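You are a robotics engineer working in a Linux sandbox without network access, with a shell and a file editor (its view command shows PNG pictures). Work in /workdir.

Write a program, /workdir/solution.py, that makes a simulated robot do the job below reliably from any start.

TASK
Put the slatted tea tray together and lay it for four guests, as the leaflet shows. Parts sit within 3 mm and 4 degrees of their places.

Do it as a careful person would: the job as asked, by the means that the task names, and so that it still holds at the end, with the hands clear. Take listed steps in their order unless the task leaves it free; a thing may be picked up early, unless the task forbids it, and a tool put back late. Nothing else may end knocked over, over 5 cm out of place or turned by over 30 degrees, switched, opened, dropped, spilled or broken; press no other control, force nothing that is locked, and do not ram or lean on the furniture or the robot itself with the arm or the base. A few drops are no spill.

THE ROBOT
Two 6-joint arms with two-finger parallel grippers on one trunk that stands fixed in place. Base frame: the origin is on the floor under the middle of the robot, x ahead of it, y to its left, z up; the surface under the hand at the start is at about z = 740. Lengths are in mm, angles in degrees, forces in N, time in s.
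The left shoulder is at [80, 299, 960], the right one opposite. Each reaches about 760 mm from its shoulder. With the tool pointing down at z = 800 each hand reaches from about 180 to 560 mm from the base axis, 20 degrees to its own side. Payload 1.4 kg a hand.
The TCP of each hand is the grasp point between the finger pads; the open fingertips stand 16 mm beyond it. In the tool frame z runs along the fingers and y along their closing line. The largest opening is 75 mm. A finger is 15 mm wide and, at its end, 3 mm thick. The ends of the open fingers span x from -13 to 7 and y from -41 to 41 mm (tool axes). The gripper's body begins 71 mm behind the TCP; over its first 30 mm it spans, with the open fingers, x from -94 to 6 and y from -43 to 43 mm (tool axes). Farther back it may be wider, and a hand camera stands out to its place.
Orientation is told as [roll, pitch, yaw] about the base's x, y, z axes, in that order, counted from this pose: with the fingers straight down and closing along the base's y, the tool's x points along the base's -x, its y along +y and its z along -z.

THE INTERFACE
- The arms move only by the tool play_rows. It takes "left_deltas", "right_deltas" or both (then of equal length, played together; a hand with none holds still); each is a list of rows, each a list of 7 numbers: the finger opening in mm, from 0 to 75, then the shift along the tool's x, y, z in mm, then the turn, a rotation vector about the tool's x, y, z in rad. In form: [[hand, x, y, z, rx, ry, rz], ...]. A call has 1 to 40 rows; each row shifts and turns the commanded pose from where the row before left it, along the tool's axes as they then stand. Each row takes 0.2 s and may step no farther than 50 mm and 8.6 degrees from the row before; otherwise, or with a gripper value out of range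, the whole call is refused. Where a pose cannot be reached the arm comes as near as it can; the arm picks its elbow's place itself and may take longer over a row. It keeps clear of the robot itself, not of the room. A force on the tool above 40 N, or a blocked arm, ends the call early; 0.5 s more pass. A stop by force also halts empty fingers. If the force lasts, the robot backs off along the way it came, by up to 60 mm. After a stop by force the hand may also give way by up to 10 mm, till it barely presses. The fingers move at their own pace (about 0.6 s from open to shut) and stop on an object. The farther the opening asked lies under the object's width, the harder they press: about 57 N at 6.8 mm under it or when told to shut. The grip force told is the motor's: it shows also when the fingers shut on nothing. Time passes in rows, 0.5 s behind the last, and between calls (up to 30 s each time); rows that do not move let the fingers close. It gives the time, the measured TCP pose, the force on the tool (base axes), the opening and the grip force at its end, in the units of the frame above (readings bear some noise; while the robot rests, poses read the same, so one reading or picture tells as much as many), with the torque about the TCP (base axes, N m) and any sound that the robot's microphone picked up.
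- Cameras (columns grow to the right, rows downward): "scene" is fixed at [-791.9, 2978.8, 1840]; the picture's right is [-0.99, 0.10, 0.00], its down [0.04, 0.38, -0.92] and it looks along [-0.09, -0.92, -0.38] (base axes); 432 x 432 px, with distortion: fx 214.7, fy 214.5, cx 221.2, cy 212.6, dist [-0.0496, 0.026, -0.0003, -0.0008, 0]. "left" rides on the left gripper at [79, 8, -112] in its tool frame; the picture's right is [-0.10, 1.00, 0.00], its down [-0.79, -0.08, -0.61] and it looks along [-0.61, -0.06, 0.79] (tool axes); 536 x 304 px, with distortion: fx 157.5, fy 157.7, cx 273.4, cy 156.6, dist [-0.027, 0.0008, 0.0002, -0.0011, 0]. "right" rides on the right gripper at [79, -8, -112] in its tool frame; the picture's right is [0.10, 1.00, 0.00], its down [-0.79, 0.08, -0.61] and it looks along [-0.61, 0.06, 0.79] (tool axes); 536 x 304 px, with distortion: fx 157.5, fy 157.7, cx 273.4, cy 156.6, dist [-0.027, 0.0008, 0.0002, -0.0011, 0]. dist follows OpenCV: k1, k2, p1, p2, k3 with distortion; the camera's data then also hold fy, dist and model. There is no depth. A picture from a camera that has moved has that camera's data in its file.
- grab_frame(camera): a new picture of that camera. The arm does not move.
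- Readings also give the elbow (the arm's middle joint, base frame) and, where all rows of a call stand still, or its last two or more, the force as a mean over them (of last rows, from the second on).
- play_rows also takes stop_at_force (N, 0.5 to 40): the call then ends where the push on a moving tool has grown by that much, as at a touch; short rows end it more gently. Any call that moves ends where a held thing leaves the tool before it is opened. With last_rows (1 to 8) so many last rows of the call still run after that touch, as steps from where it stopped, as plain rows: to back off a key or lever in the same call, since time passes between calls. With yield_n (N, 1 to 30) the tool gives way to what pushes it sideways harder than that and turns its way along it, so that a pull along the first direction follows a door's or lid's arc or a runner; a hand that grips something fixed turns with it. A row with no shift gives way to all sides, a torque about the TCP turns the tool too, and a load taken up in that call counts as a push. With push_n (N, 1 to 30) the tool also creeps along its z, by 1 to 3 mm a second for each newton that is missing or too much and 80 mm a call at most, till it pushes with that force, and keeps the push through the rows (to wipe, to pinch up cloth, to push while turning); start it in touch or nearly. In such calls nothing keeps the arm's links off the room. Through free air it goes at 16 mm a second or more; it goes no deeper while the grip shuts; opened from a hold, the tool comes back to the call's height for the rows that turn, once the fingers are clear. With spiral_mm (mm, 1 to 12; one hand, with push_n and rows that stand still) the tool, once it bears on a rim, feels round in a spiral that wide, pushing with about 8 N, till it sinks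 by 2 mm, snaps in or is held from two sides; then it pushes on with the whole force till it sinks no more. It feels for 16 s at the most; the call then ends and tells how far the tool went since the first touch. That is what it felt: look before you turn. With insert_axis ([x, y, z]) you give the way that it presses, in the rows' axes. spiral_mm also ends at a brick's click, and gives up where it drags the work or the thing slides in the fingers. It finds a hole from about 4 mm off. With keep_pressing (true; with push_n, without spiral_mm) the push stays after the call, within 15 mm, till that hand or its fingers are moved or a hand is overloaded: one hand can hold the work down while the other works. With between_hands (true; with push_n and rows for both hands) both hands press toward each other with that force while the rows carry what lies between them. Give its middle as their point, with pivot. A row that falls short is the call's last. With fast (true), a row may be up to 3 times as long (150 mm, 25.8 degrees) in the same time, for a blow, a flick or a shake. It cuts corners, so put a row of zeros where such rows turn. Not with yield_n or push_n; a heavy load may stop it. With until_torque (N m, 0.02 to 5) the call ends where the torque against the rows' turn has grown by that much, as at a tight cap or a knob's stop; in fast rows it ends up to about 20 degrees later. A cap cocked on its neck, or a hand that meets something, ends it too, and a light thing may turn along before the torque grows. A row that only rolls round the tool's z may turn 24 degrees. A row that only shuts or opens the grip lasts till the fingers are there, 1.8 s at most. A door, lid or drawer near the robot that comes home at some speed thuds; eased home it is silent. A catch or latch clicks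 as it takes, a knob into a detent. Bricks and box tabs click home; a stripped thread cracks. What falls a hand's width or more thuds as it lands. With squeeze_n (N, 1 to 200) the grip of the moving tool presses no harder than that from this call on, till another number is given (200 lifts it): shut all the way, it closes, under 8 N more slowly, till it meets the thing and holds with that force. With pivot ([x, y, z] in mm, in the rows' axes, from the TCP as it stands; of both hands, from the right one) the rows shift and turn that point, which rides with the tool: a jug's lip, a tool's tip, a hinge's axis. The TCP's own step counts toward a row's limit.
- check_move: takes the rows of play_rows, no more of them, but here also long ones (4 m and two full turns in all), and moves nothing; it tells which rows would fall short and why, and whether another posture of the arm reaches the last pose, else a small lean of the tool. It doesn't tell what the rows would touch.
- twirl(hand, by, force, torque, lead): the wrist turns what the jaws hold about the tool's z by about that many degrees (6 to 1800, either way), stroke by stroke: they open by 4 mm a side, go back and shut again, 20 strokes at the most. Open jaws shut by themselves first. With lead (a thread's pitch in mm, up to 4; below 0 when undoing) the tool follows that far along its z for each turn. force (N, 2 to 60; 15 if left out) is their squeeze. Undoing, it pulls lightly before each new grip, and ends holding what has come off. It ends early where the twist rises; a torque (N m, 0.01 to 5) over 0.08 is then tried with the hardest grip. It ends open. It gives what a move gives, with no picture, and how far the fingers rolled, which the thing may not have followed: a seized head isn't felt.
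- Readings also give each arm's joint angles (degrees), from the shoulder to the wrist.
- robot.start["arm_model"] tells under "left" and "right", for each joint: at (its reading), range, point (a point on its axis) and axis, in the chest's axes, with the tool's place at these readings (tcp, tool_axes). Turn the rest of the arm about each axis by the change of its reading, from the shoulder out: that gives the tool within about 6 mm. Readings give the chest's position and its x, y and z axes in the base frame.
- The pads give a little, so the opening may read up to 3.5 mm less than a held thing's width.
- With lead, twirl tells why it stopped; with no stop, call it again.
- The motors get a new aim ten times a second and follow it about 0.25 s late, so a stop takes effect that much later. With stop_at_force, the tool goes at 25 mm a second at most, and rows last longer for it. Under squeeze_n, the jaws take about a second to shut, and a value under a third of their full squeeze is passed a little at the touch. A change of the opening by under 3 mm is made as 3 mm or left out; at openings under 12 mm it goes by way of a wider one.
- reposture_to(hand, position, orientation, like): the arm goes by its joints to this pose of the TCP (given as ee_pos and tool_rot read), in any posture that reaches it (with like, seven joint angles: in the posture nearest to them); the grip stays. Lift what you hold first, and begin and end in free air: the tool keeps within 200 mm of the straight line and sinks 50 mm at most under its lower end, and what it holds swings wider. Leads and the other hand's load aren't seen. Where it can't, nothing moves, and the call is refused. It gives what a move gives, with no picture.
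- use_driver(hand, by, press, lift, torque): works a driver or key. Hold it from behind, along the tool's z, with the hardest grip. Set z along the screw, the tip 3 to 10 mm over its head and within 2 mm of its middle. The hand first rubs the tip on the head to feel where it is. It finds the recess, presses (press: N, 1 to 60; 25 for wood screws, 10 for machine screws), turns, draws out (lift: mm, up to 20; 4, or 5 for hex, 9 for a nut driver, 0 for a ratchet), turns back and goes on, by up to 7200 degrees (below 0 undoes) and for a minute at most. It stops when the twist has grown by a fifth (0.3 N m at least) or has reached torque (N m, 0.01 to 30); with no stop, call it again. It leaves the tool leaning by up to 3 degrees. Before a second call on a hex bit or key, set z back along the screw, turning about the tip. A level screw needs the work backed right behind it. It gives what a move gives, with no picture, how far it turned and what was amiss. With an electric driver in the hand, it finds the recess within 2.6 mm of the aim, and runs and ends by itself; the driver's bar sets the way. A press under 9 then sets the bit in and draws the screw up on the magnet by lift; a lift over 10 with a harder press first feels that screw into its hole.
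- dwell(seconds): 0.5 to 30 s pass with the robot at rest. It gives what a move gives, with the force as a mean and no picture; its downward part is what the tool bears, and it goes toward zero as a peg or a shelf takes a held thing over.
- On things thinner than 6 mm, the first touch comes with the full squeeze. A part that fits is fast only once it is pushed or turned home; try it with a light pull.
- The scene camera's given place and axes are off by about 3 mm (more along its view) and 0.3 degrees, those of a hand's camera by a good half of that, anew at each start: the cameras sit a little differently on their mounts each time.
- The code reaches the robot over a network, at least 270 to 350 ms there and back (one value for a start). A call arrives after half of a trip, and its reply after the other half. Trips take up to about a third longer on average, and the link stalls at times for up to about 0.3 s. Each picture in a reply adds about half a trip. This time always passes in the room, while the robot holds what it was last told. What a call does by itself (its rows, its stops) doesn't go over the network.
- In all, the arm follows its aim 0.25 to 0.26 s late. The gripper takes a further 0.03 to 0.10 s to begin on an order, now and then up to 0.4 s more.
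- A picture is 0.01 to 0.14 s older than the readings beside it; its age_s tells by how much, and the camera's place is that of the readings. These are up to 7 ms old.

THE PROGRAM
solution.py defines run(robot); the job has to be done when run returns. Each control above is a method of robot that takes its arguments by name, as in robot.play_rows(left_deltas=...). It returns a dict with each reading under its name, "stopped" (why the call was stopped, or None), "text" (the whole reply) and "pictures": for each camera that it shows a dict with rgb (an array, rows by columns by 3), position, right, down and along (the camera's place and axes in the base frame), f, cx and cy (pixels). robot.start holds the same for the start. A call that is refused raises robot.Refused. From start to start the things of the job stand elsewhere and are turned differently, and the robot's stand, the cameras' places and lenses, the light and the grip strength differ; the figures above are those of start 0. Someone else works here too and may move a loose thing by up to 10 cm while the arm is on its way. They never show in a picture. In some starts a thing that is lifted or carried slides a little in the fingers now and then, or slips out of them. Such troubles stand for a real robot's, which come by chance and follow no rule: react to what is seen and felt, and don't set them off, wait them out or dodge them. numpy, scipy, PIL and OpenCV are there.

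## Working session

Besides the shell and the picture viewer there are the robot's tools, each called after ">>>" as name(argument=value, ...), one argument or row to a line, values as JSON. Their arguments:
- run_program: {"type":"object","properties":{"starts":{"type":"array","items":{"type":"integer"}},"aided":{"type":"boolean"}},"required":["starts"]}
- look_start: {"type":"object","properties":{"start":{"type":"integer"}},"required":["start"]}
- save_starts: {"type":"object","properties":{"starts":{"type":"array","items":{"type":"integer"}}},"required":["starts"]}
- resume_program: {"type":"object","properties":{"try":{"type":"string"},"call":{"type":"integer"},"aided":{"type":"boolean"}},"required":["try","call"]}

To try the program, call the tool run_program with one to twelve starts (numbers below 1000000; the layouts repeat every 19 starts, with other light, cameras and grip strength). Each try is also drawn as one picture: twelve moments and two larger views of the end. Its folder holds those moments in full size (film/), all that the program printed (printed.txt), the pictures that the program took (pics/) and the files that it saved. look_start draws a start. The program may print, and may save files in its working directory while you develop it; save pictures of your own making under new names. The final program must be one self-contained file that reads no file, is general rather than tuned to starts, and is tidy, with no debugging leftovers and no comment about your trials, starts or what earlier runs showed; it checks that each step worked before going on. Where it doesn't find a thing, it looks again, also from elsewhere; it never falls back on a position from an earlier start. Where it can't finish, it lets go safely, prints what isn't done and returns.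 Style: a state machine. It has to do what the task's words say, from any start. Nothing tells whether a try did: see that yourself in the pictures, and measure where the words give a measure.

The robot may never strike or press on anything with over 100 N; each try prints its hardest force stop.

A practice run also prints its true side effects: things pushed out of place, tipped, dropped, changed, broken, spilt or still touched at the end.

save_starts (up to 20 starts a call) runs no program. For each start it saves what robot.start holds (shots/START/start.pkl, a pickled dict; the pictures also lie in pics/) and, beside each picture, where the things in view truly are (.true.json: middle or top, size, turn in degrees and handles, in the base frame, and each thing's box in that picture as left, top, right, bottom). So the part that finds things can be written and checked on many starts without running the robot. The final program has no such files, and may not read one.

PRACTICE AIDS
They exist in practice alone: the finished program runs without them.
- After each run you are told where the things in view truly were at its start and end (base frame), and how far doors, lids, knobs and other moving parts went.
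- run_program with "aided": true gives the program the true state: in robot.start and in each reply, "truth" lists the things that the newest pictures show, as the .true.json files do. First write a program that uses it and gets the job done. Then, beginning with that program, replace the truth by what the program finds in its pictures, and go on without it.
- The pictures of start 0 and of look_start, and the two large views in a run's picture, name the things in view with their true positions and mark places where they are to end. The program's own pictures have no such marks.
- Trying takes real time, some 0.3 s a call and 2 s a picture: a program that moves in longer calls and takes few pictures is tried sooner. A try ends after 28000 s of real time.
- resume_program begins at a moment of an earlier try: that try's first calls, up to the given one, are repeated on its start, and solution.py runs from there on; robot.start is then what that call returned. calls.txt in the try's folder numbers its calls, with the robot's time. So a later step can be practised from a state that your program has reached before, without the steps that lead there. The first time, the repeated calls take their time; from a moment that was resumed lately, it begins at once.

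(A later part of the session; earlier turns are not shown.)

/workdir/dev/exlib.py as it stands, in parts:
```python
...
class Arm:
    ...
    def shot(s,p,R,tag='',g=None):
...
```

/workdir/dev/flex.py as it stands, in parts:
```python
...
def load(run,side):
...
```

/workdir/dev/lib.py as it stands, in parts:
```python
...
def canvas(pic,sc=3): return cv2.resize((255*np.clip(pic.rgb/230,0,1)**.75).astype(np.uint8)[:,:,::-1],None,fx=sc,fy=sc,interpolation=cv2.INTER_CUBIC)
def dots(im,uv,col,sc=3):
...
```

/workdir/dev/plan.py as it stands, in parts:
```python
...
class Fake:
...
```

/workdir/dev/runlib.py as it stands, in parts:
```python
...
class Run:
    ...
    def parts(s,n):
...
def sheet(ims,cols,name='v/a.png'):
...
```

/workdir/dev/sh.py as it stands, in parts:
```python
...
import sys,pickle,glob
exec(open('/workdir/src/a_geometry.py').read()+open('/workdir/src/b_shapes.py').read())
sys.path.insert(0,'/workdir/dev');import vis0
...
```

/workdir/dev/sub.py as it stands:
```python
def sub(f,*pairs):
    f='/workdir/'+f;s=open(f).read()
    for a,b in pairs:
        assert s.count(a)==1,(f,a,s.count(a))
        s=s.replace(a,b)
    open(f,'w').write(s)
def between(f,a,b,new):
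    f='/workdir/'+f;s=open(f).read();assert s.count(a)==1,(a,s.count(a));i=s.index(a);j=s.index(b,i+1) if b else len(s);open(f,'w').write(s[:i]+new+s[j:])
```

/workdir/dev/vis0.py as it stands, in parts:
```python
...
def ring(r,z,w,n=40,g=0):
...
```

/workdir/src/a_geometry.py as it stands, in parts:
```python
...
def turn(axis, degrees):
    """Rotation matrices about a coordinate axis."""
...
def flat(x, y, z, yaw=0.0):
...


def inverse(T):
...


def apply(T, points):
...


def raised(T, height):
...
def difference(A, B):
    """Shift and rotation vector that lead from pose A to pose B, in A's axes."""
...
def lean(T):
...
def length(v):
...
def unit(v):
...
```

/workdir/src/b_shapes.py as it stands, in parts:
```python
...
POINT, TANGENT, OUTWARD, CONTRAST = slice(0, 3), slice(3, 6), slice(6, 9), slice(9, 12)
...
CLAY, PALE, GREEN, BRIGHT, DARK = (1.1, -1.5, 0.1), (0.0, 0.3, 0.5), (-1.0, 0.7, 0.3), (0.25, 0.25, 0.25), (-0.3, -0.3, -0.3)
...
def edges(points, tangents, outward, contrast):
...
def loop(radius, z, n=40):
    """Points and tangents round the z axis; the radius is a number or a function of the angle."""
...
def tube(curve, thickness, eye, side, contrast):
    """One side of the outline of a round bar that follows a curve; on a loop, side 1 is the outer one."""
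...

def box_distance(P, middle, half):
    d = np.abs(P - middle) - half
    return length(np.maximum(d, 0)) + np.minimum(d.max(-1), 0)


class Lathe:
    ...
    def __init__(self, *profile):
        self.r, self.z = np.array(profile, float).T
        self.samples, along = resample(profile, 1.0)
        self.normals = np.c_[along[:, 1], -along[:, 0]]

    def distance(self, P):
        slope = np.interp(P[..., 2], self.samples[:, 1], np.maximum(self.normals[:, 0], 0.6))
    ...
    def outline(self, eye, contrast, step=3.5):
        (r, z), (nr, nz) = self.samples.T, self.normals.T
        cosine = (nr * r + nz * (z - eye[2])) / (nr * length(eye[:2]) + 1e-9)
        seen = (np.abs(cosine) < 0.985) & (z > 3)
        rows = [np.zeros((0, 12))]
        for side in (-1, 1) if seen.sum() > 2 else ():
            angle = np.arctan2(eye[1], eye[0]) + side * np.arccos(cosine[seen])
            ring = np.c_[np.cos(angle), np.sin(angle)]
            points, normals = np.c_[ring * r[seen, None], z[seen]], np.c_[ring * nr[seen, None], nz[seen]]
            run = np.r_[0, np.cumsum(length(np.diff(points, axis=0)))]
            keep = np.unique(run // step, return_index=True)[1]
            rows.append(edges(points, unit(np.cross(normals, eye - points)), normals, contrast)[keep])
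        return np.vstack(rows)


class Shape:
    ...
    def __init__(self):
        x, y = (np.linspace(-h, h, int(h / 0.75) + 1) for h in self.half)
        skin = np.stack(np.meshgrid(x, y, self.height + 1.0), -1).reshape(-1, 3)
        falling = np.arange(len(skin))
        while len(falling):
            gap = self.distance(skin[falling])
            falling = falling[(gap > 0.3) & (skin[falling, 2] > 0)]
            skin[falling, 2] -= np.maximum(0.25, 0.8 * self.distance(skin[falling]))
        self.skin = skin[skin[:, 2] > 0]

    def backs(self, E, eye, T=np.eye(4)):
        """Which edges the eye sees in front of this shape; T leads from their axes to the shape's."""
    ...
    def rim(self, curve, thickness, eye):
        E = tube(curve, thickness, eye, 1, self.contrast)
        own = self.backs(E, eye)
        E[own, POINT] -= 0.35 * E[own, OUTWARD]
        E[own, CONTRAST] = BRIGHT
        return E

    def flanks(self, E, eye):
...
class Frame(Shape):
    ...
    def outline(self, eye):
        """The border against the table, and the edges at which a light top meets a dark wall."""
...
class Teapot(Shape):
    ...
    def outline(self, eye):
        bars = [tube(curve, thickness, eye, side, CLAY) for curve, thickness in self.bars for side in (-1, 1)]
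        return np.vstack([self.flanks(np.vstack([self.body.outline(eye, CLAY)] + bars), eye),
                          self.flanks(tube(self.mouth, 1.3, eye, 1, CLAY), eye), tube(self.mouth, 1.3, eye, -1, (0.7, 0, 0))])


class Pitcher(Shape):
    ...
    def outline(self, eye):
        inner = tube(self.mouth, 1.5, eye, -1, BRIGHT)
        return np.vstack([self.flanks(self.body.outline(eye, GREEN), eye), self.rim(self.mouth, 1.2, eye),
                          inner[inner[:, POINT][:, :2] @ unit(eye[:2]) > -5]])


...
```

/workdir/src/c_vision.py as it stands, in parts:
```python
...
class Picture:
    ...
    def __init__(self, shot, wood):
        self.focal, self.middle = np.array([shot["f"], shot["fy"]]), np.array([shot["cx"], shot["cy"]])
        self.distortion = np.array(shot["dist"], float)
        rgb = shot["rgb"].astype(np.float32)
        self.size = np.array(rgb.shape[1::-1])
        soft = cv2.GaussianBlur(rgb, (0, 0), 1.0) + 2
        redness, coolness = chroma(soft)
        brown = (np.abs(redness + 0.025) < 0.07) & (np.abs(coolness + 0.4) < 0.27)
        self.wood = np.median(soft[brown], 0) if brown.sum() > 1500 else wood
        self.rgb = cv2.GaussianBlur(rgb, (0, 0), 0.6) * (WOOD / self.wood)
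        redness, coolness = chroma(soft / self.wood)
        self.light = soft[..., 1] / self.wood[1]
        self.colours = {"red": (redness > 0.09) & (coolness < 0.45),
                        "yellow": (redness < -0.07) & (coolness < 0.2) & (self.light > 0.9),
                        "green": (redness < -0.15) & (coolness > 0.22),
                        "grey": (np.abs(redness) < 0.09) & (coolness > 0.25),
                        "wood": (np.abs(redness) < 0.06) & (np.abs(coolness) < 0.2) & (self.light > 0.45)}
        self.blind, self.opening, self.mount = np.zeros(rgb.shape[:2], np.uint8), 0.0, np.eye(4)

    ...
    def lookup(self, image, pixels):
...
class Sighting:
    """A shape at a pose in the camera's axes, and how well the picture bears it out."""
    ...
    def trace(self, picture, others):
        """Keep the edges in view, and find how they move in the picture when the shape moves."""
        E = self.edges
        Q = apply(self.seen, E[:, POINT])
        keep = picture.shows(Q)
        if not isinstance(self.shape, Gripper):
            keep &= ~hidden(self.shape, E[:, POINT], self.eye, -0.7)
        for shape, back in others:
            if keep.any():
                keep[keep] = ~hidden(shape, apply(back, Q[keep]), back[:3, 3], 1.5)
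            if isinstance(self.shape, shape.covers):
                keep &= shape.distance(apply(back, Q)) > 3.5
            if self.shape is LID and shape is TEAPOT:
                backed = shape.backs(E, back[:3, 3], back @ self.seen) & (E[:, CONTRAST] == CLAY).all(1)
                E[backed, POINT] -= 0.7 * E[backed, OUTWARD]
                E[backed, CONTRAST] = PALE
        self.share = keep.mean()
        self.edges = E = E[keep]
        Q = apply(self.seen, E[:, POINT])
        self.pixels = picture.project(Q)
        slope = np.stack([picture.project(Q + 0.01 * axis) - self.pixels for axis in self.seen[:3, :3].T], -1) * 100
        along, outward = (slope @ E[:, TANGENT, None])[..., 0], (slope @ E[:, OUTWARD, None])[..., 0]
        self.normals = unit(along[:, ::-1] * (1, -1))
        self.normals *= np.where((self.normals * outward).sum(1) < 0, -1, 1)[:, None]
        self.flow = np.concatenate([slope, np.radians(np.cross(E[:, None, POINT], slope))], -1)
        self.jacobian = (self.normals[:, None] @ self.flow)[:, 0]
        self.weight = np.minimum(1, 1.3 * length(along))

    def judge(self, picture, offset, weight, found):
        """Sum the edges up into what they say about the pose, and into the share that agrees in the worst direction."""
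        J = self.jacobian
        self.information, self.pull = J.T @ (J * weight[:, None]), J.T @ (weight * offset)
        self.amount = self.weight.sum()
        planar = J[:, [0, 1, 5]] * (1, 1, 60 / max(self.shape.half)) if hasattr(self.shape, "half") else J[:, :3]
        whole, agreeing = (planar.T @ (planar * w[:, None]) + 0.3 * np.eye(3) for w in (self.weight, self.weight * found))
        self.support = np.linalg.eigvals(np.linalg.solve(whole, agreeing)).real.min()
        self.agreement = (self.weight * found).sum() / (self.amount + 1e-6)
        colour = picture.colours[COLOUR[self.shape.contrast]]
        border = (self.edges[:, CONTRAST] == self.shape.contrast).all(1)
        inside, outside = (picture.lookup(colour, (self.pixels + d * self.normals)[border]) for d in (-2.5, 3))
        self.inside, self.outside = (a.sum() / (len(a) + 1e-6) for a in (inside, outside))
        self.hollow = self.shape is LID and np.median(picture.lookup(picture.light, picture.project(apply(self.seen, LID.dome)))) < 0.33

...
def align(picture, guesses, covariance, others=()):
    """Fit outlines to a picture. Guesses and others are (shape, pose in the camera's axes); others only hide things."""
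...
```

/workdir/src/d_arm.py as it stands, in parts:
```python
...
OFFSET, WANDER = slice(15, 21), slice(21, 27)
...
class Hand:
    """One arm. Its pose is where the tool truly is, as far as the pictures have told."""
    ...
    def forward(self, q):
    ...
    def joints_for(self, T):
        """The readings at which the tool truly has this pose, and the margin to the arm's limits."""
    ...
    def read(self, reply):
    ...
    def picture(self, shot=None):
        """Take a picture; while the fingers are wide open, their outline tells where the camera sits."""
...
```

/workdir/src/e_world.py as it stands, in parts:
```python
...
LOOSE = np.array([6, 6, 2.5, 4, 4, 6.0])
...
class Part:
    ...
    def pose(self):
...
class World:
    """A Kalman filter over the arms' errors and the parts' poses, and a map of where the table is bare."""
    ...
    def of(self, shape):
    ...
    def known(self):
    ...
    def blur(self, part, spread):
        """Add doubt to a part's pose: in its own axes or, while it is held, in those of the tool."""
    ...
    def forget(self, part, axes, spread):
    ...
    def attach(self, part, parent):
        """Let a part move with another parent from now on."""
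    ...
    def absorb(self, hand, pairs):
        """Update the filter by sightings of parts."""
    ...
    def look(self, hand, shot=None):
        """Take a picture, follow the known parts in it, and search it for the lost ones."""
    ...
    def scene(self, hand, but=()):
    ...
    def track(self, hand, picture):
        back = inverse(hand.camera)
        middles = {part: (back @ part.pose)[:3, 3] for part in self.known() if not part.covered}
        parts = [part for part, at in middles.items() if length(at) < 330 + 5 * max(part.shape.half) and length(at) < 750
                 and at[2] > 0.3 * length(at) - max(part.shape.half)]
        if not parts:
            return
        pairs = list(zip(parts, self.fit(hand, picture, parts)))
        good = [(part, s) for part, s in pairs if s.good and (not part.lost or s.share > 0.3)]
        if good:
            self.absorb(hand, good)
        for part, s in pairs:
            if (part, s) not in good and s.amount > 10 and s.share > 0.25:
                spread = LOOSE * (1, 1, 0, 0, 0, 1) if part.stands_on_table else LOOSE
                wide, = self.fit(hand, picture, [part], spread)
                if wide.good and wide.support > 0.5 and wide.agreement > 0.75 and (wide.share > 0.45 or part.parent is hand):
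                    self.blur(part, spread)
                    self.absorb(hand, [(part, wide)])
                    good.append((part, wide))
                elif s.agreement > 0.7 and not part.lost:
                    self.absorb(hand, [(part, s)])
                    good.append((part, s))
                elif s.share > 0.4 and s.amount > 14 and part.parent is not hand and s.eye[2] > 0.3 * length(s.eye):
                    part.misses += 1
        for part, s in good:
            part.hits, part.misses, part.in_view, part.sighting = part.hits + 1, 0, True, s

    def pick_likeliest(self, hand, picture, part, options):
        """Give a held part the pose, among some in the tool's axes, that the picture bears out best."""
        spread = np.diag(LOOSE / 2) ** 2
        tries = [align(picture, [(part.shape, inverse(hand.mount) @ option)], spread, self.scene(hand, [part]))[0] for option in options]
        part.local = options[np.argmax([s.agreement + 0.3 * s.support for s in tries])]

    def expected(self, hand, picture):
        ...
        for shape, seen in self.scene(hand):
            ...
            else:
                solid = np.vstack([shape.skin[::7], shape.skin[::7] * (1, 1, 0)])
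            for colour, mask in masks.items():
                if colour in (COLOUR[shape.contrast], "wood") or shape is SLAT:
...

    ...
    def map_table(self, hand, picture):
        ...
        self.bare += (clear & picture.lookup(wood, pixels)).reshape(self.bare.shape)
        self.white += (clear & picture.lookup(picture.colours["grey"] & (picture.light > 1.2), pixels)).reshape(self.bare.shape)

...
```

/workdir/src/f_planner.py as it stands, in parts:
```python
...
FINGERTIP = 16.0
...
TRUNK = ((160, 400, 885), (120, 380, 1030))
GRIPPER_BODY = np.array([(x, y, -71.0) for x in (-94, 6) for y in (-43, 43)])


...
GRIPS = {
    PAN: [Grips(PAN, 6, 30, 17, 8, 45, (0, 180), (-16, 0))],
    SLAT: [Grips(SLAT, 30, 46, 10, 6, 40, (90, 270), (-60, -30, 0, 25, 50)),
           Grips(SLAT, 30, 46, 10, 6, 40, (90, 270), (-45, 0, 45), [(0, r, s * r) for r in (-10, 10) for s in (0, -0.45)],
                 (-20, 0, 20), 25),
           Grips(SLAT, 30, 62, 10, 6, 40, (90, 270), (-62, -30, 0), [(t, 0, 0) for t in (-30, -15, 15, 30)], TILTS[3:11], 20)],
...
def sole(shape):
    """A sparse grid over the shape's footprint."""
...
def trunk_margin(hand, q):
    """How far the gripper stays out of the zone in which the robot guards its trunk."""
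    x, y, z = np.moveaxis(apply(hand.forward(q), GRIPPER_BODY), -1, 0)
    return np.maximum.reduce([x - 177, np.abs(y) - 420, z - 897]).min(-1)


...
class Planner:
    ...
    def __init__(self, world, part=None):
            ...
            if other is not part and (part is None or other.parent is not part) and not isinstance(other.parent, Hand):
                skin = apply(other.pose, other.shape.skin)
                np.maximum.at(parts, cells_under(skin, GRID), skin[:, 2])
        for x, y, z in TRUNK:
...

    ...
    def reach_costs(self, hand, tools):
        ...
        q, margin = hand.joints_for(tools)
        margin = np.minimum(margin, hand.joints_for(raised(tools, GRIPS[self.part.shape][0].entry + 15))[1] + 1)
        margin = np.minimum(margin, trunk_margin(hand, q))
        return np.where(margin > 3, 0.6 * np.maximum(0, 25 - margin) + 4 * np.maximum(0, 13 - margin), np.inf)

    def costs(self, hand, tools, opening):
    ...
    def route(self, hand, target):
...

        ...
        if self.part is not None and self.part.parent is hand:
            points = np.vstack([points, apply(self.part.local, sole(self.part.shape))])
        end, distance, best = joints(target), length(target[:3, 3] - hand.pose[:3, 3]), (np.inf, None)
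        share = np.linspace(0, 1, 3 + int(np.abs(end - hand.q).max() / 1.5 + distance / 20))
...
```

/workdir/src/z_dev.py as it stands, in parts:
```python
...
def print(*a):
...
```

```bash
cd /workdir && awk '/550s reach/{p=1} p' runs/020_start8/trace.txt | cut -c1-230 | head -24
```

```text
   550s reach pitcher left fam 0 at [671.2  43.9 739.8] tilt 50 to table [455. 105.]
    393 l see  1  P0.87   grasp [80.  -3.2 71.3  0.4 -0.   0.4] T[670.0, 72.0, 773.0] -50.0 0
   555s grasp 
    395 l see  1  P0.84   grasp [49.5 -0.3 39.8 -0.1  0.4 -0.1] T[670.0, 72.0, 773.0] -50.0 0
    398 l see  1  P0.81   grasp [52.5  0.4 37.4 -0.2  1.2 -0.1] T[670.0, 72.0, 773.0] -50.0 0
    401 l see  1  P0.84   grasp [48.9  0.3 40.9  0.2  0.1  0. ] T[670.0, 72.0, 773.0] -50.0 0
    404 l see  1  P0.71   grasp [44.9  0.7 38.2 -0.2 -0.1 -0.1] T[670.0, 72.0, 773.0] -50.0 0
    406 l see  0  --   grasp [-4.9 -0.1 -0.8 -0.2 -0.8 -0. ] T[670.0, 72.0, 773.0] -50.0 0
    409 l see  0  --   grasp [-3.5 -0.5 -1.2 -0.  -0.2 -0.1] T[670.0, 72.0, 773.0] -50.0 0
    412 l see  0  --   grasp [ 3.7 -0.3  0.6  0.1  0.8  0.1] T[670.0, 72.0, 773.0] -50.0 0
    415 l see  0  --   grasp [ 2.   1.2  0.4 -0.   0.2 -0.1] T[670.0, 72.0, 773.0] -50.0 0
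   TEXT 417 ['stopped in row 6 (left hand): the held thing left the tool; the commanded pose is now the measured one']
grasp: the left arm was stopped: stopped in row 6 (left hand): the held thing left the tool; the commanded pose is now the measured one
   586s recover 
   588s carry width 51.2
    420 l see  0  --   inhand [-1.3 -1.1 -0.2  0.1 -0.4  0.2]
    422 l see  4  --   est [-4.3  6.1 29.9] yaw 0.4 lean 2.2 inhand [-1.4 -1.1 -0.2  0.1 -0.4  0.2]
   592s set_down 
    424 l see  3F --   est [-7.6  5.3 28.5] yaw -0.3 lean 3.4 inhand [-1.3 -1.1 -0.3  0.1 -0.5  0.2]
    427 l see  4F --   est [-8.6  5.2 28.5] yaw -0.3 lean 3.4 inhand [-1.3 -1.2 -0.3  0.1 -0.5  0.2]
    430 l see  4F --   est [-8.6  5.8 27.8] yaw -0.4 lean 3.5 inhand [-1.2 -1.2 -0.4  0.1 -0.5  0.2]
    433 l see  4F --   est [-8.8  5.6 27.8] yaw -0.0 lean 3.7 inhand [-1.2 -1.3 -0.4  0.1 -0.5  0.2]
    436 l see  3F --   est [-8.9  5.9 27.5] yaw -0.2 lean 3.8 inhand [-1.2 -1.3 -0.5  0.1 -0.6  0.2]
    439 l see  4F --   est [-9.3  5.9 27.6] yaw -0.0 lean 3.8 inhand [-1.2 -1.3 -0.5  0.1 -0.6  0.2]
```

```bash
cd /workdir/dev && python3 runlib.py 020_start8 s 404 406 420 424
```

```text
(no output)
```

View /workdir/v/a.png

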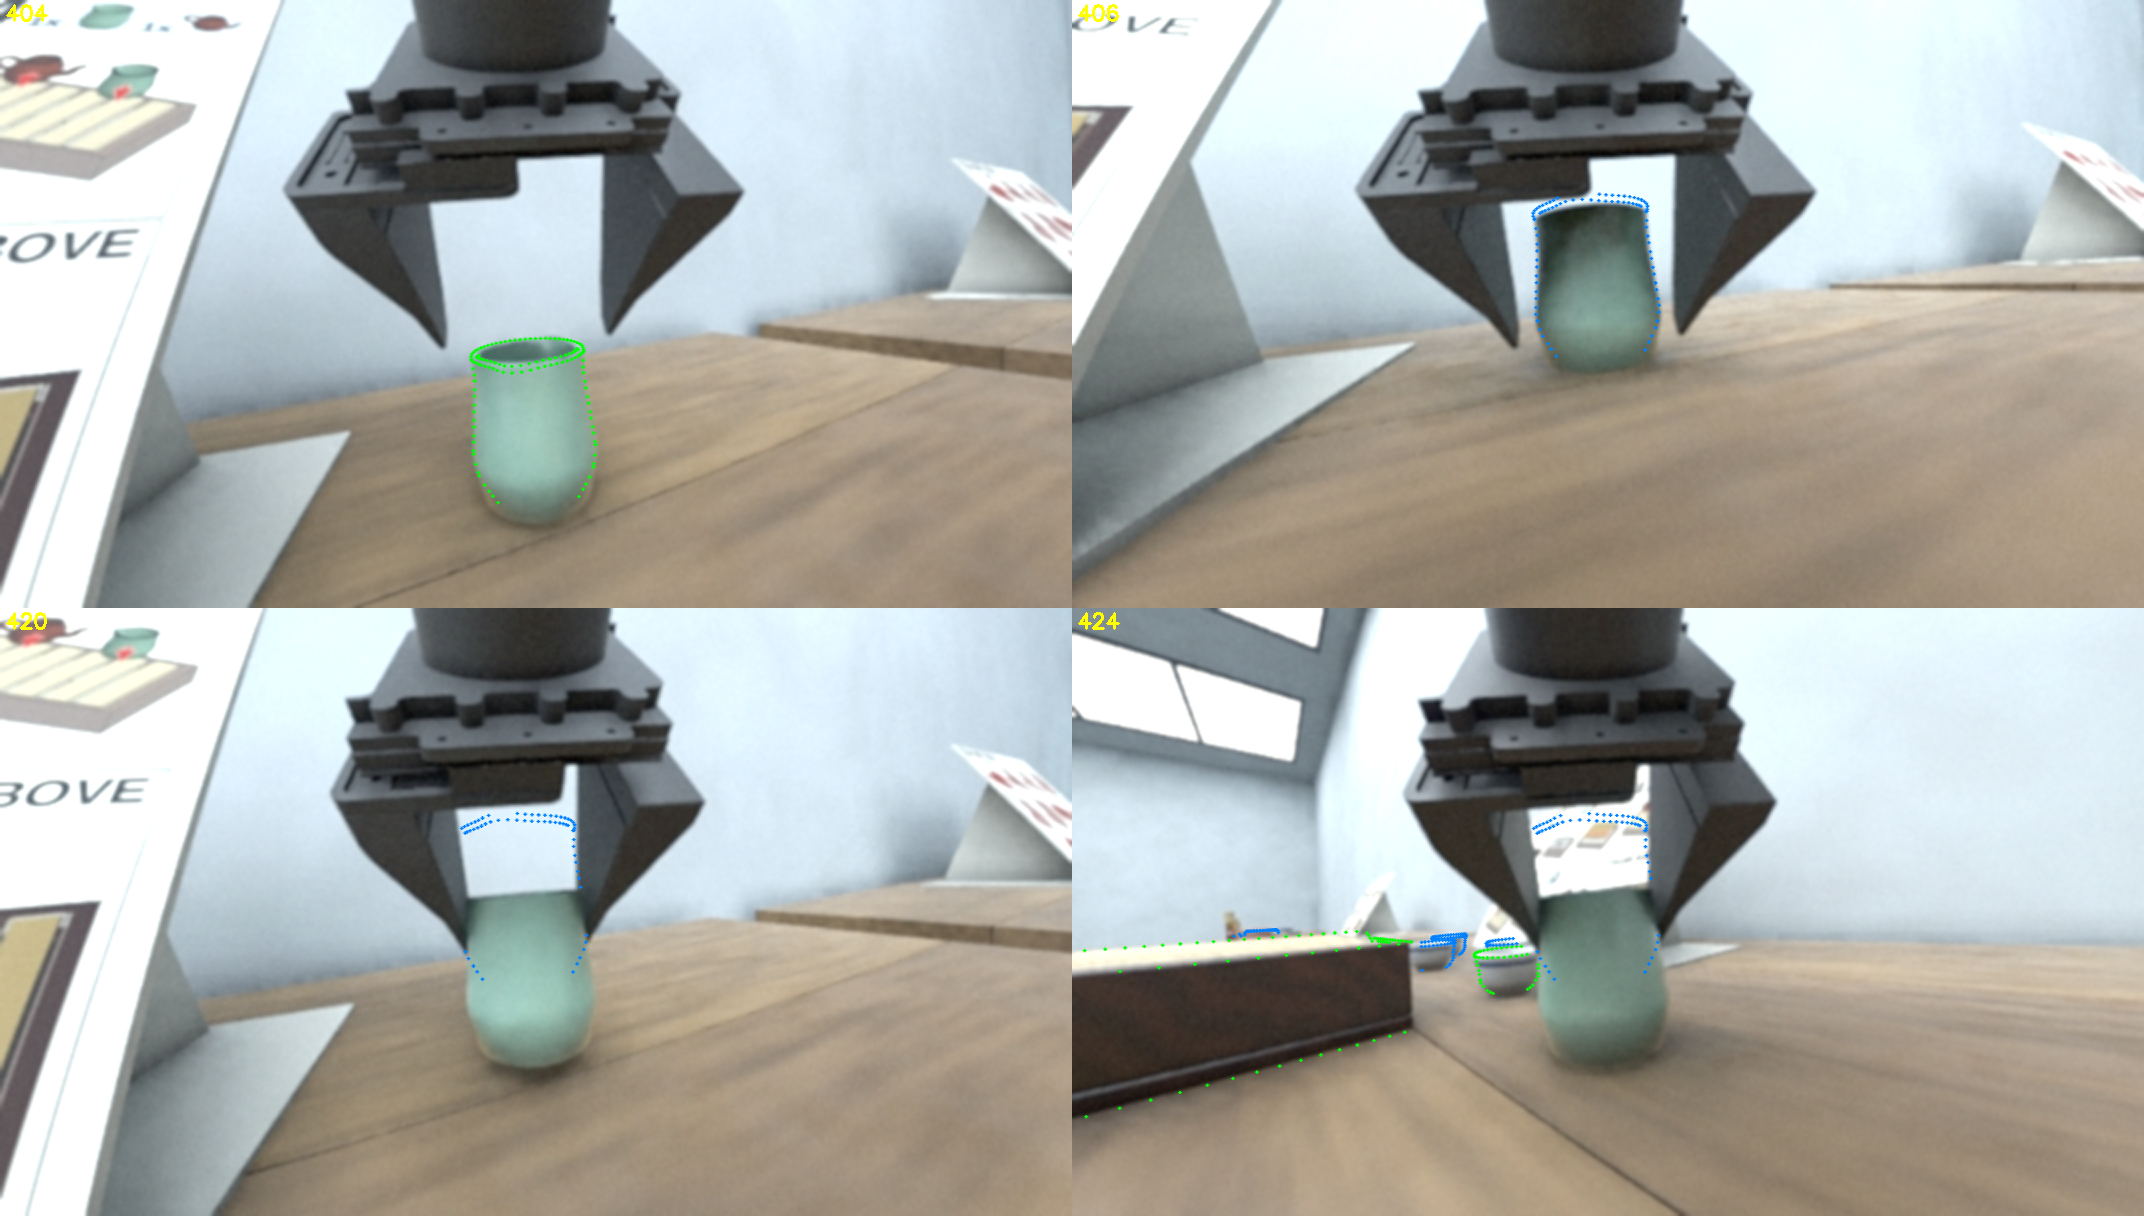

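```bash
cd /workdir && cat > /tmp/e.py <<'EOF'
import sys;sys.path.insert(0,'/workdir/dev')
from sub import *
sub('src/b_shapes.py',
('''def box_distance(''','''def outer_edge(ring, thickness, eye, contrast):
    """The outer side of a level loop, seen from above or from below."""
    return tube(ring, thickness, eye, 1 if eye[2] > ring[0][0, 2] else -1, contrast)


def box_distance('''),
('''        self.normals = np.c_[along[:, 1], -along[:, 0]]
''','''        self.normals = np.c_[along[:, 1], -along[:, 0]]
        self.foot = loop(np.interp(2, self.z, self.r), 2, 28)
'''),
('''        rows = [np.zeros((0, 12))]
''','''        rows = [outer_edge(self.foot, 0, eye, contrast) if eye[2] < 0.45 * length(eye) else np.zeros((0, 12))]
'''),
('''        E = tube(curve, thickness, eye, 1, self.contrast)
        own = self.backs(E, eye)
        E[own, POINT] -= 0.35 * E[own, OUTWARD]
        E[own, CONTRAST] = BRIGHT
        return E
''','''        E = outer_edge(curve, thickness, eye, self.contrast)
        own = self.backs(E, eye)
        E[own, POINT] -= 0.35 * E[own, OUTWARD]
        E[own, CONTRAST] = BRIGHT
        return E[~own | self.opens_to(eye)]

    def opens_to(self, eye):
        return eye[2] - self.height > 0.15 * length(eye)
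'''),
('''        return np.vstack([self.flanks(np.vstack([self.body.outline(eye, CLAY)] + bars), eye),
                          self.flanks(tube(self.mouth, 1.3, eye, 1, CLAY), eye), tube(self.mouth, 1.3, eye, -1, (0.7, 0, 0))])
''','''        border = self.flanks(np.vstack([self.body.outline(eye, CLAY), outer_edge(self.mouth, 1.3, eye, CLAY), *bars]), eye)
        return np.vstack([border, tube(self.mouth, 1.3, eye, -1, (0.7, 0, 0))]) if self.opens_to(eye) else border
'''),
('''inner[inner[:, POINT][:, :2] @ unit(eye[:2]) > -5]])''','''inner[(inner[:, POINT][:, :2] @ unit(eye[:2]) > -5) & self.opens_to(eye)]])'''),
)
EOF
python3 /tmp/e.py; cat dev/held.py; cat dev/errs.py
```

```text
# held.py SHAPE RUN:n,n : refit the part, camera from the truth of the resting ones
from ba import *
shape={s.name.split()[-1]:s for s in SHAPES}[sys.argv[1]];ims=[]
for a in sys.argv[2:]:
    name,ns=a.split(':');R=Run(name)
    for n in map(int,ns.split(',')):
        l=R.looks[n];items=[];tool=l['cam']@inverse(l['mount'])
        for sh,T,v,lost in R.parts(n):
            ts=[t for t in l['truth'] or [] if NAME.get(t['name']) is sh];t=ts and min(ts,key=lambda t:length(np.array(t['centre'][:2])-T[:2,3]))
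            if t and length(np.array(t['centre'][:2])-T[:2,3])<25 and sh is not PAN:
                items.append((sh,T,flat(*t['centre'][:2],t['centre'][2]-sh.height/2+(.5 if sh in(LID,TEAPOT) else 0),heading(T)+(wrap(t['yaw']-heading(T),sh.period) if sh.period else 0))))
        k=min([i for i in range(len(items)) if items[i][0] is shape],key=lambda i:length(items[i][1][:3,3]-tool[:3,3]));fixed=items[:k]+items[k+1:]
        A=np.array([i[1][:2,3] for i in fixed]);B=np.array([i[2][:2,3] for i in fixed]);a,b=A-A.mean(0),B-B.mean(0);th=np.degrees(np.arctan2((a[:,0]*b[:,1]-a[:,1]*b[:,0]).sum(),(a*b).sum()))
        G=flat(*B.mean(0),0,th)@flat(*-A.mean(0),0);back=inverse(G@l['cam']);pic=R.pic(n);seen=[back@i[2] for i in items]
        M=np.vstack([carry_over(S) for S in seen]);C=M@np.diag([3,3,3,1,1,1.])**2@M.T+np.diag(np.concatenate([[.4,.4,.05,.03,.03,.4] if j!=k else [2,2,.3,.5,.5,2] for j in range(len(items))])**2)
        S=align(pic,[(i[0],s) for i,s in zip(items,seen)],C);j=[i for i in range(len(items)) if items[i][0] is FRAME][0]
        cam=items[j][2]@inverse(S[j].fitted);err=(cam@S[k].fitted)[:3,3]-items[k][2][:3,3];err=err@turn(2,heading(tool@pose(R=DOWN)))
        print(name,n,'err(fwd,left,z)',err,'agree %.2f sup %.2f share %.2f'%(S[k].agreement,S[k].support,S[k].share),'hand z err %.1f'%(l['cam'][2,3]-cam[2,3]))
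        im=canvas(pic,8)
        for s in S: overlay(im,s,sc=8)
        Q=apply(seen[k],np.array([[0,0,shape.height/2]]));c=pic.project(Q)[0];h=int(np.clip(1.7*max(shape.half)*158/Q[0,2],20,100));c=np.clip(c,h,pic.size-h).astype(int)*8;h*=8
        ims.append(cv2.resize(im[c[1]-h:c[1]+h,c[0]-h:c[0]+h][::-1,::-1],(300,300),interpolation=cv2.INTER_AREA))
sheet(ims,min(5,len(ims)))
import re,sys,numpy as np
np.set_printoptions(linewidth=200,suppress=True,precision=1)
for run in sys.argv[1:]:
    import os
    f=f'/workdir/runs/{run}/trace.txt'
    if not os.path.exists(f): f=f'/workdir/runs/{run}/printed.txt'
    goal='';state='';acc={}
    for l in open(f):
        m=re.match(r'\s*\d+s (\w+) (.*)',l)
        if m:
            state=m[1]
            if state=='reach': goal=re.split(' left| right',m[2])[0]
        m=re.search(r'est \[(.*?)\] yaw (\S+) lean (\S+) TRUE \[(.*?)\] yaw (\S+)',l)
        if m and state in('set_down','feel_in','carry','check'):
            e=np.r_[np.array(m[1].split(),float),float(m[2])];t=np.r_[np.array(m[4].split(),float),float(m[5])]
            acc.setdefault((goal,state=='check'),[]).append((e-t,t))
    print(run)
    for (g,c),v in acc.items():
        if not c:
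            d=np.array([a for a,b in v]);ch=acc.get((g,True))
            print(f'  {g:9s} n{len(v):3d} err',d.mean(0),'sd',d.std(0),'| after: err',ch and ch[-1][0],'true',ch and ch[-1][1])
```

```bash
cd /workdir && cat dev/replay.py; cat dev/sync.py | head -30
```

```text
# run the world model over an exploration log
from lib import *
class Fake:
    def __init__(s,st): s.start=st
def report(W,truth):
    E=[];pairs=[]
    for p in W.known():
        ts=[t for t in truth if NAME.get(t['name']) is p.shape]
        if not ts: continue
        t=min(ts,key=lambda t:length(np.array(t['centre'][:2])-p.pose[:2,3]));pairs.append((p,t))
    A=np.array([p.pose[:2,3] for p,t in pairs]);B=np.array([t['centre'][:2] for p,t in pairs]);a,b=A-A.mean(0),B-B.mean(0);th=np.degrees(np.arctan2((a[:,0]*b[:,1]-a[:,1]*b[:,0]).sum(),(a*b).sum()));r=a@turn(2,th)[:2,:2].T-b
    return f'gauge {(A.mean(0)-B.mean(0)).round(0)} {th:.1f} '+' '.join(f"{p.shape.name[:3]}{'!' if p.lost else ''}:{length(e):.1f}"+(f"/{wrap(heading(p.pose)+th-t['yaw'],p.shape.period):.0f}" if p.shape.period else '') for (p,t),e in zip(pairs,r))
def draw(W,pic,hand):
    im=canvas(pic)
    for p in W.known():
        s=Sighting(p.shape,inverse(hand.camera)@p.pose);s.trace(pic,[(a,inverse(b)) for a,b in W.scene(hand,[p])]);dots(im,s.pixels,(0,255,0) if p.in_view else (0,0,255) if p.lost else (255,128,0))
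    return np.ascontiguousarray(im[::-1,::-1])
if __name__=='__main__':
    run=sys.argv[1];s=int(run.split('start')[1]);L=pickle.load(open(f'runs/{run}/log.pkl','rb'));st=pickle.load(open(f'shots/{s%19}/start.pkl','rb'));H={k:Hand(Fake(st),k) for k in('left','right')};W=World(list(H.values()));show=[int(a) for a in sys.argv[3:]];ims=[]
    for i,l in enumerate(L[:int(sys.argv[2])]):
        h=H[l['side']];q=h.q;h.read(l['read']);h.passed([q,h.q]);t0=time.time();pic=W.look(h,l['pic']);truth=layout(s)
        if i in show: ims.append(draw(W,pic,h))
        print(i,l['side'][0],l['tag'][:6],f'{time.time()-t0:.1f}s',len(W.known()),sum(p.in_view for p in W.parts),[p.shape.name for p in W.known() if p.lost],h.errors[WANDER].round(1),report(W,truth) if i<4 or i%12==0 else '')
    print(report(W,truth));print(H['left'].errors,H['right'].errors,sep='\n')
    if ims: cv2.imwrite('v/a.png',np.vstack(ims))
from runlib import *
from plan import Fake
def sync(name):
    L=pickle.load(open(f'/workdir/runs/{name}/log.pkl','rb'));st=pickle.load(open('/workdir/shots/8/start.pkl','rb'));H={s:Hand(Fake(st),s) for s in('left','right')};aim={};out=[]
    for n,(nm,k,o) in enumerate([c for c in L['log'] if isinstance(c[2],dict)],1):
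        if nm=='reposture_to': aim[k['hand']]=from_reading(k['position'],k['orientation'])
        if nm=='play_rows':
            s='left' if 'left_deltas' in k else 'right';least=99
            for r in k[s+'_deltas']:
                aim[s]=aim[s]@nudge(np.r_[r[1:4],np.degrees(r[4:])]);least=min(least,H[s].backward(aim[s])[1])
            Z=from_reading(o[s+'_ee_pos'],o[s+'_tool_rot']);q=np.delete(o[s+'_joint angles'],2)
            out.append((n,s,q-H[s].backward(aim[s])[0],Z[:3,3]-aim[s][:3,3],length(difference(aim[s],Z)[3:]),least,q))
    return out
if __name__=='__main__':
    o=sync(sys.argv[1]);a,b=map(int,sys.argv[2:4])
    for n,s,dq,dp,dr,least,q in o:
        if a<=n<=b: print(n,s[0],dq.round(1),dp.round(),round(dr,1),'margin',round(float(least),1),q[2])
```

```bash
cd /workdir && cat > /tmp/e.py <<'EOF'
import sys;sys.path.insert(0,'/workdir/dev')
from sub import *
sub('src/b_shapes.py',
('''        self.skin = skin[skin[:, 2] > 0]
''','''        self.skin = skin[skin[:, 2] > 0]
        self.solid = np.vstack([self.skin[i::8] * (1, 1, i / 7) for i in range(8)])
'''))
sub('src/e_world.py',
('''                elif s.share > 0.4 and s.amount > 14 and part.parent is not hand and s.eye[2] > 0.3 * length(s.eye):
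                    part.misses += 1
''','''                elif s.share > 0.4 and s.amount > 14 and part.parent is not hand and s.eye[2] > 0.3 * length(s.eye):
                    part.misses += 1
            if part.parent is hand and part not in dict(good):
                good += self.find_in_hand(hand, picture, part)
'''),
('''    def pick_likeliest(self, hand, picture, part, options):
        """Give a held part the pose, among some in the tool's axes, that the picture bears out best."""
        spread = np.diag(LOOSE / 2) ** 2
        tries = [align(picture, [(part.shape, inverse(hand.mount) @ option)], spread, self.scene(hand, [part]))[0] for option in options]
        part.local = options[np.argmax([s.agreement + 0.3 * s.support for s in tries])]
''','''    def compare(self, hand, picture, part, options, spread=LOOSE / 2):
        """Sightings of a part at some poses in the tool's axes, and a score for each."""
        others, covariance = self.scene(hand, [part]), np.diag(spread) ** 2
        tries = [align(picture, [(part.shape, inverse(hand.mount) @ option)], covariance, others)[0] for option in options]
        return tries, np.array([s.good * (s.agreement + 0.3 * s.support) * s.amount / (s.amount + 3) for s in tries])

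    def find_in_hand(self, hand, picture, part, options=None):
        """Try other poses for a held part: by default, those after a slide in the fingers and a swing between them."""
        if options is None:
            down = -hand.pose[2, :3]
            options = [pose(slide * down) @ pose((0, 0, 8), turn(1, swing)) @ flat(0, 0, -8) @ part.local
                       for slide in np.arange(0, 0.7 * part.shape.height + 1, 8) for swing in range(-45, 46, 15)]
        tries, scores = self.compare(hand, picture, part, options, LOOSE / 1.5)
        s = tries[scores.argmax()]
        if scores.max() < 0.8:
            return []
        part.local = hand.mount @ s.seen
        self.blur(part, LOOSE)
        self.absorb(hand, [(part, s)])
        return [(part, s)]

    def check_heading(self, hand, picture, part):
        """From close by, make sure of which way a lip or a spout points."""
        if part.shape.period == 360 and part.in_view and part.shape.opens_to(part.sighting.eye):
            turns = flat(0, 0, 0, np.arange(0, 360, 15))
            tries, scores = self.compare(hand, picture, part, inverse(hand.pose) @ part.pose @ turns, (0.7, 0.7, 0.7, 0.7, 0.7, 6))
            if scores.max() > scores[[-1, 0, 1]].max() + 0.03:
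                part.local = part.local @ turns[scores.argmax()]
                self.forget(part, [5], 10)
                self.absorb(hand, [(part, tries[scores.argmax()])])
'''),
('''                solid = np.vstack([shape.skin[::7], shape.skin[::7] * (1, 1, 0)])
''','''                solid = shape.solid[::3]
'''),
)
sub('src/f_planner.py',
('''GRIPPER_BODY = np.array([(x, y, -71.0) for x in (-94, 6) for y in (-43, 43)])
''','''GUARDED = np.array([(x, y, -71.0) for x in (-94, 6) for y in (-43, 43)] + [(6.5, y, FINGERTIP) for y in (-41, 41)])
GUARD_FRONT = np.array([177] * 4 + [165] * 2)
'''),
('''apply(hand.forward(q), GRIPPER_BODY), -1, 0)
    return np.maximum.reduce([x - 177,''','''apply(hand.forward(q), GUARDED), -1, 0)
    return np.maximum.reduce([x - GUARD_FRONT,'''),
('''                skin = apply(other.pose, other.shape.skin)
''','''                skin = apply(other.pose, other.shape.skin if lean(other.pose) < 20 else other.shape.solid)
'''),
('''        margin = np.minimum(margin, hand.joints_for(raised(tools, GRIPS[self.part.shape][0].entry + 15))[1] + 1)
        margin = np.minimum(margin, trunk_margin(hand, q))
        return np.where(margin > 3, 0.6 * np.maximum(0, 25 - margin) + 4 * np.maximum(0, 13 - margin), np.inf)
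''','''        above, upper_margin = hand.joints_for(raised(tools, GRIPS[self.part.shape][0].entry + 15))
        margin = np.minimum.reduce([margin, upper_margin + 1, trunk_margin(hand, q) + 2, trunk_margin(hand, above) + 2])
        stretched = np.maximum(0, 38 - np.minimum(q, above)[..., 2])
        return np.where(margin > 3, 0.6 * np.maximum(0, 25 - margin) + 4 * np.maximum(0, 13 - margin) + 8 * stretched, np.inf)
'''),
('''            points = np.vstack([points, apply(self.part.local, sole(self.part.shape))])
''','''            points = np.vstack([points, apply(self.part.local, np.vstack([sole(self.part.shape), self.part.shape.solid[::97]]))])
'''),
)
EOF
python3 /tmp/e.py; cat > dev/off.py <<'EOF'
# offline state at a logged look
from runlib import *
from plan import Fake
_st=pickle.load(open('/workdir/shots/8/start.pkl','rb'))
def at_look(R,n,held=None):
    l=R.looks[n];H={k:Hand(Fake(_st),k) for k in('left','right')};W=World(list(H.values()));h=H[l['side']]
    h.read([c[2] for c in R.calls[:n] if l['side']+'_ee_pos' in c[2]][-1]);h.mount=l['mount'];h.errors[OFFSET]=difference(h.pose,l['cam']@inverse(l['mount']));h.width=l['width']
    W.covariance*=0.02
    for sh,T,v,lost in R.parts(n):
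        p=[p for p in W.of(sh) if p.local is None][0];p.local,p.in_view,p.misses,p.hits=T,v,int(lost),3;W.forget(p,np.arange(6),[.7,.7,.2,.2,.2,1])
    if held:
        p=min([p for p in W.of(held) if p.local is not None],key=lambda p:length(p.pose[:3,3]-h.pose[:3,3]));W.attach(p,h)
    pic=R.pic(n);h.picture=lambda shot=None:pic
    return W,h,pic
def show(W,h,pic,sc=2,label=''):
    im=canvas(pic,sc)
    for p in W.known():
        s=Sighting(p.shape,inverse(h.camera)@p.pose);s.trace(pic,[(a,inverse(b)) for a,b in W.scene(h,[p])]);dots(im,s.pixels,(0,255,0) if p.in_view else (0,0,255) if p.lost else (255,128,0),sc)
    im=np.ascontiguousarray(im[::-1,::-1]);cv2.putText(im,str(label),(5,20),0,.7,(0,255,255),2);return im
EOF
cat > /tmp/t.py <<'EOF'
import sys;sys.path.insert(0,'/workdir/dev')
from off import *
R=Run('020_start8');ims=[]
for n,held in((406,None),(412,None),(420,PITCHER),(424,PITCHER)):
    W,h,pic=at_look(R,n,held);p=W.of(PITCHER)[0];T=p.pose;t0=time.time();W.look(h);print(n,p.in_view,p.in_view and (p.sighting.agreement,p.sighting.support,p.sighting.amount),difference(T,p.pose),time.time()-t0);ims.append(show(W,h,pic,2,n)[100:450,300:800])
sheet(ims,4)
EOF
python3 /tmp/t.py
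```

```text
406 False False [0. 0. 0. 0. 0. 0.] 0.027898550033569336
412 False False [0. 0. 0. 0. 0. 0.] 0.0263974666595459
420 False False [0. 0. 0. 0. 0. 0.] 0.6750140190124512
424 True (np.float64(0.7668383040034203), np.float64(0.6754238483373806), np.float64(57.346839556688685)) [  2.49   1.35 -28.29  -1.54   2.68  -0.02] 0.7313354015350342
```

View /workdir/v/a.png

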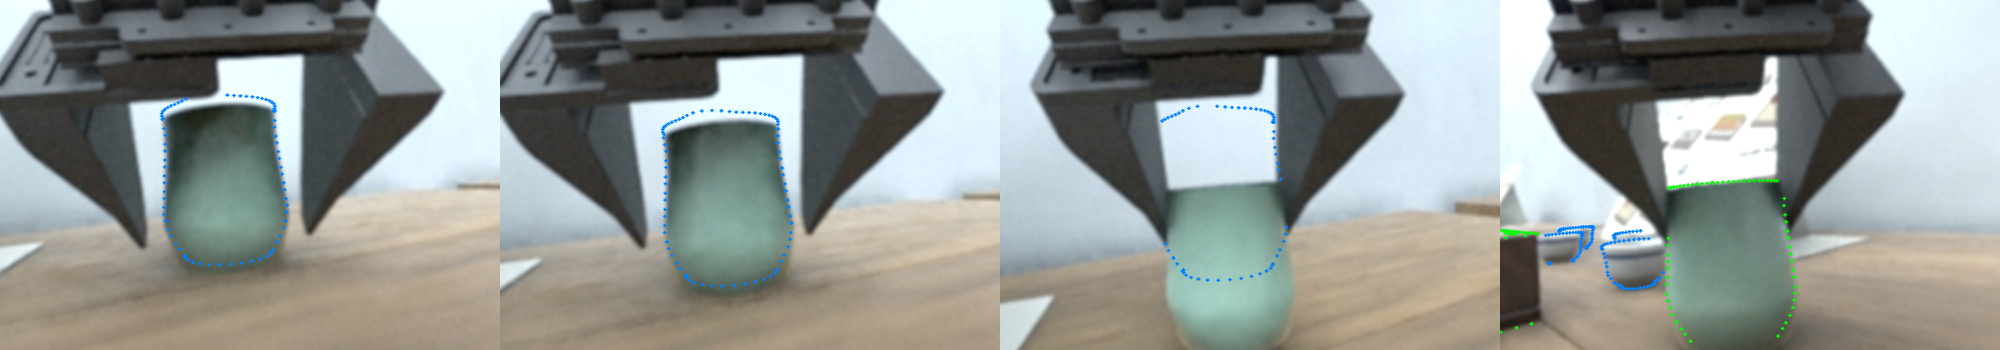

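```bash
cd /workdir && cat > /tmp/e.py <<'EOF'
import sys;sys.path.insert(0,'/workdir/dev')
from sub import *
sub('src/c_vision.py',
('''        self.distortion = np.array(shot["dist"], float)
''','''        self.distortion = np.array(shot["dist"], float)
        self.up = np.array([shot[axis][2] for axis in ("right", "down", "along")])
'''),
('''        self.blind, self.opening, self.mount = np.zeros''','''        self.pale = self.colours["grey"] & (self.light > 1.2)
        self.blind, self.opening, self.mount = np.zeros'''),
('''        self.flow = np.concatenate([slope,''','''        self.border = (E[:, CONTRAST] == self.shape.contrast).all(1)
        against_wall = (unit(Q) @ picture.up > -0.3) & picture.lookup(picture.pale, self.pixels + 5 * self.normals)
        E[self.border & against_wall, CONTRAST] = DARK
        self.flow = np.concatenate([slope,'''),
('''        border = (self.edges[:, CONTRAST] == self.shape.contrast).all(1)
        inside, outside = (picture.lookup(colour, (self.pixels + d * self.normals)[border]) for d in (-2.5, 3))
''','''        inside, outside = (picture.lookup(colour, (self.pixels + d * self.normals)[self.border]) for d in (-2.5, 3))
'''))
sub('src/e_world.py',('''picture.lookup(picture.colours["grey"] & (picture.light > 1.2), pixels)''','''picture.lookup(picture.pale, pixels)'''))
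EOF
python3 /tmp/e.py;python3 /tmp/t.py
```

```text
406 True (np.float64(0.8785599560216552), np.float64(0.6377155806326748), np.float64(70.04852707738911)) [-0.11 -0.01 -0.02  0.01  0.01 -0.08] 0.013987064361572266
412 True (np.float64(0.940120729477091), np.float64(0.9251758292064677), np.float64(70.29137497023892)) [-0.1   0.02 -0.03  0.    0.03  0.21] 0.013283729553222656
420 True (np.float64(0.8969915393626318), np.float64(0.8488000312683647), np.float64(59.924954305206256)) [  1.57   1.01 -29.75  -0.59   2.37   0.38] 0.6753096580505371
424 True (np.float64(0.7841895981723963), np.float64(0.6862728818690259), np.float64(58.79498544727766)) [  3.41   2.75 -27.93   2.11   2.77   0.26] 0.7302312850952148
```

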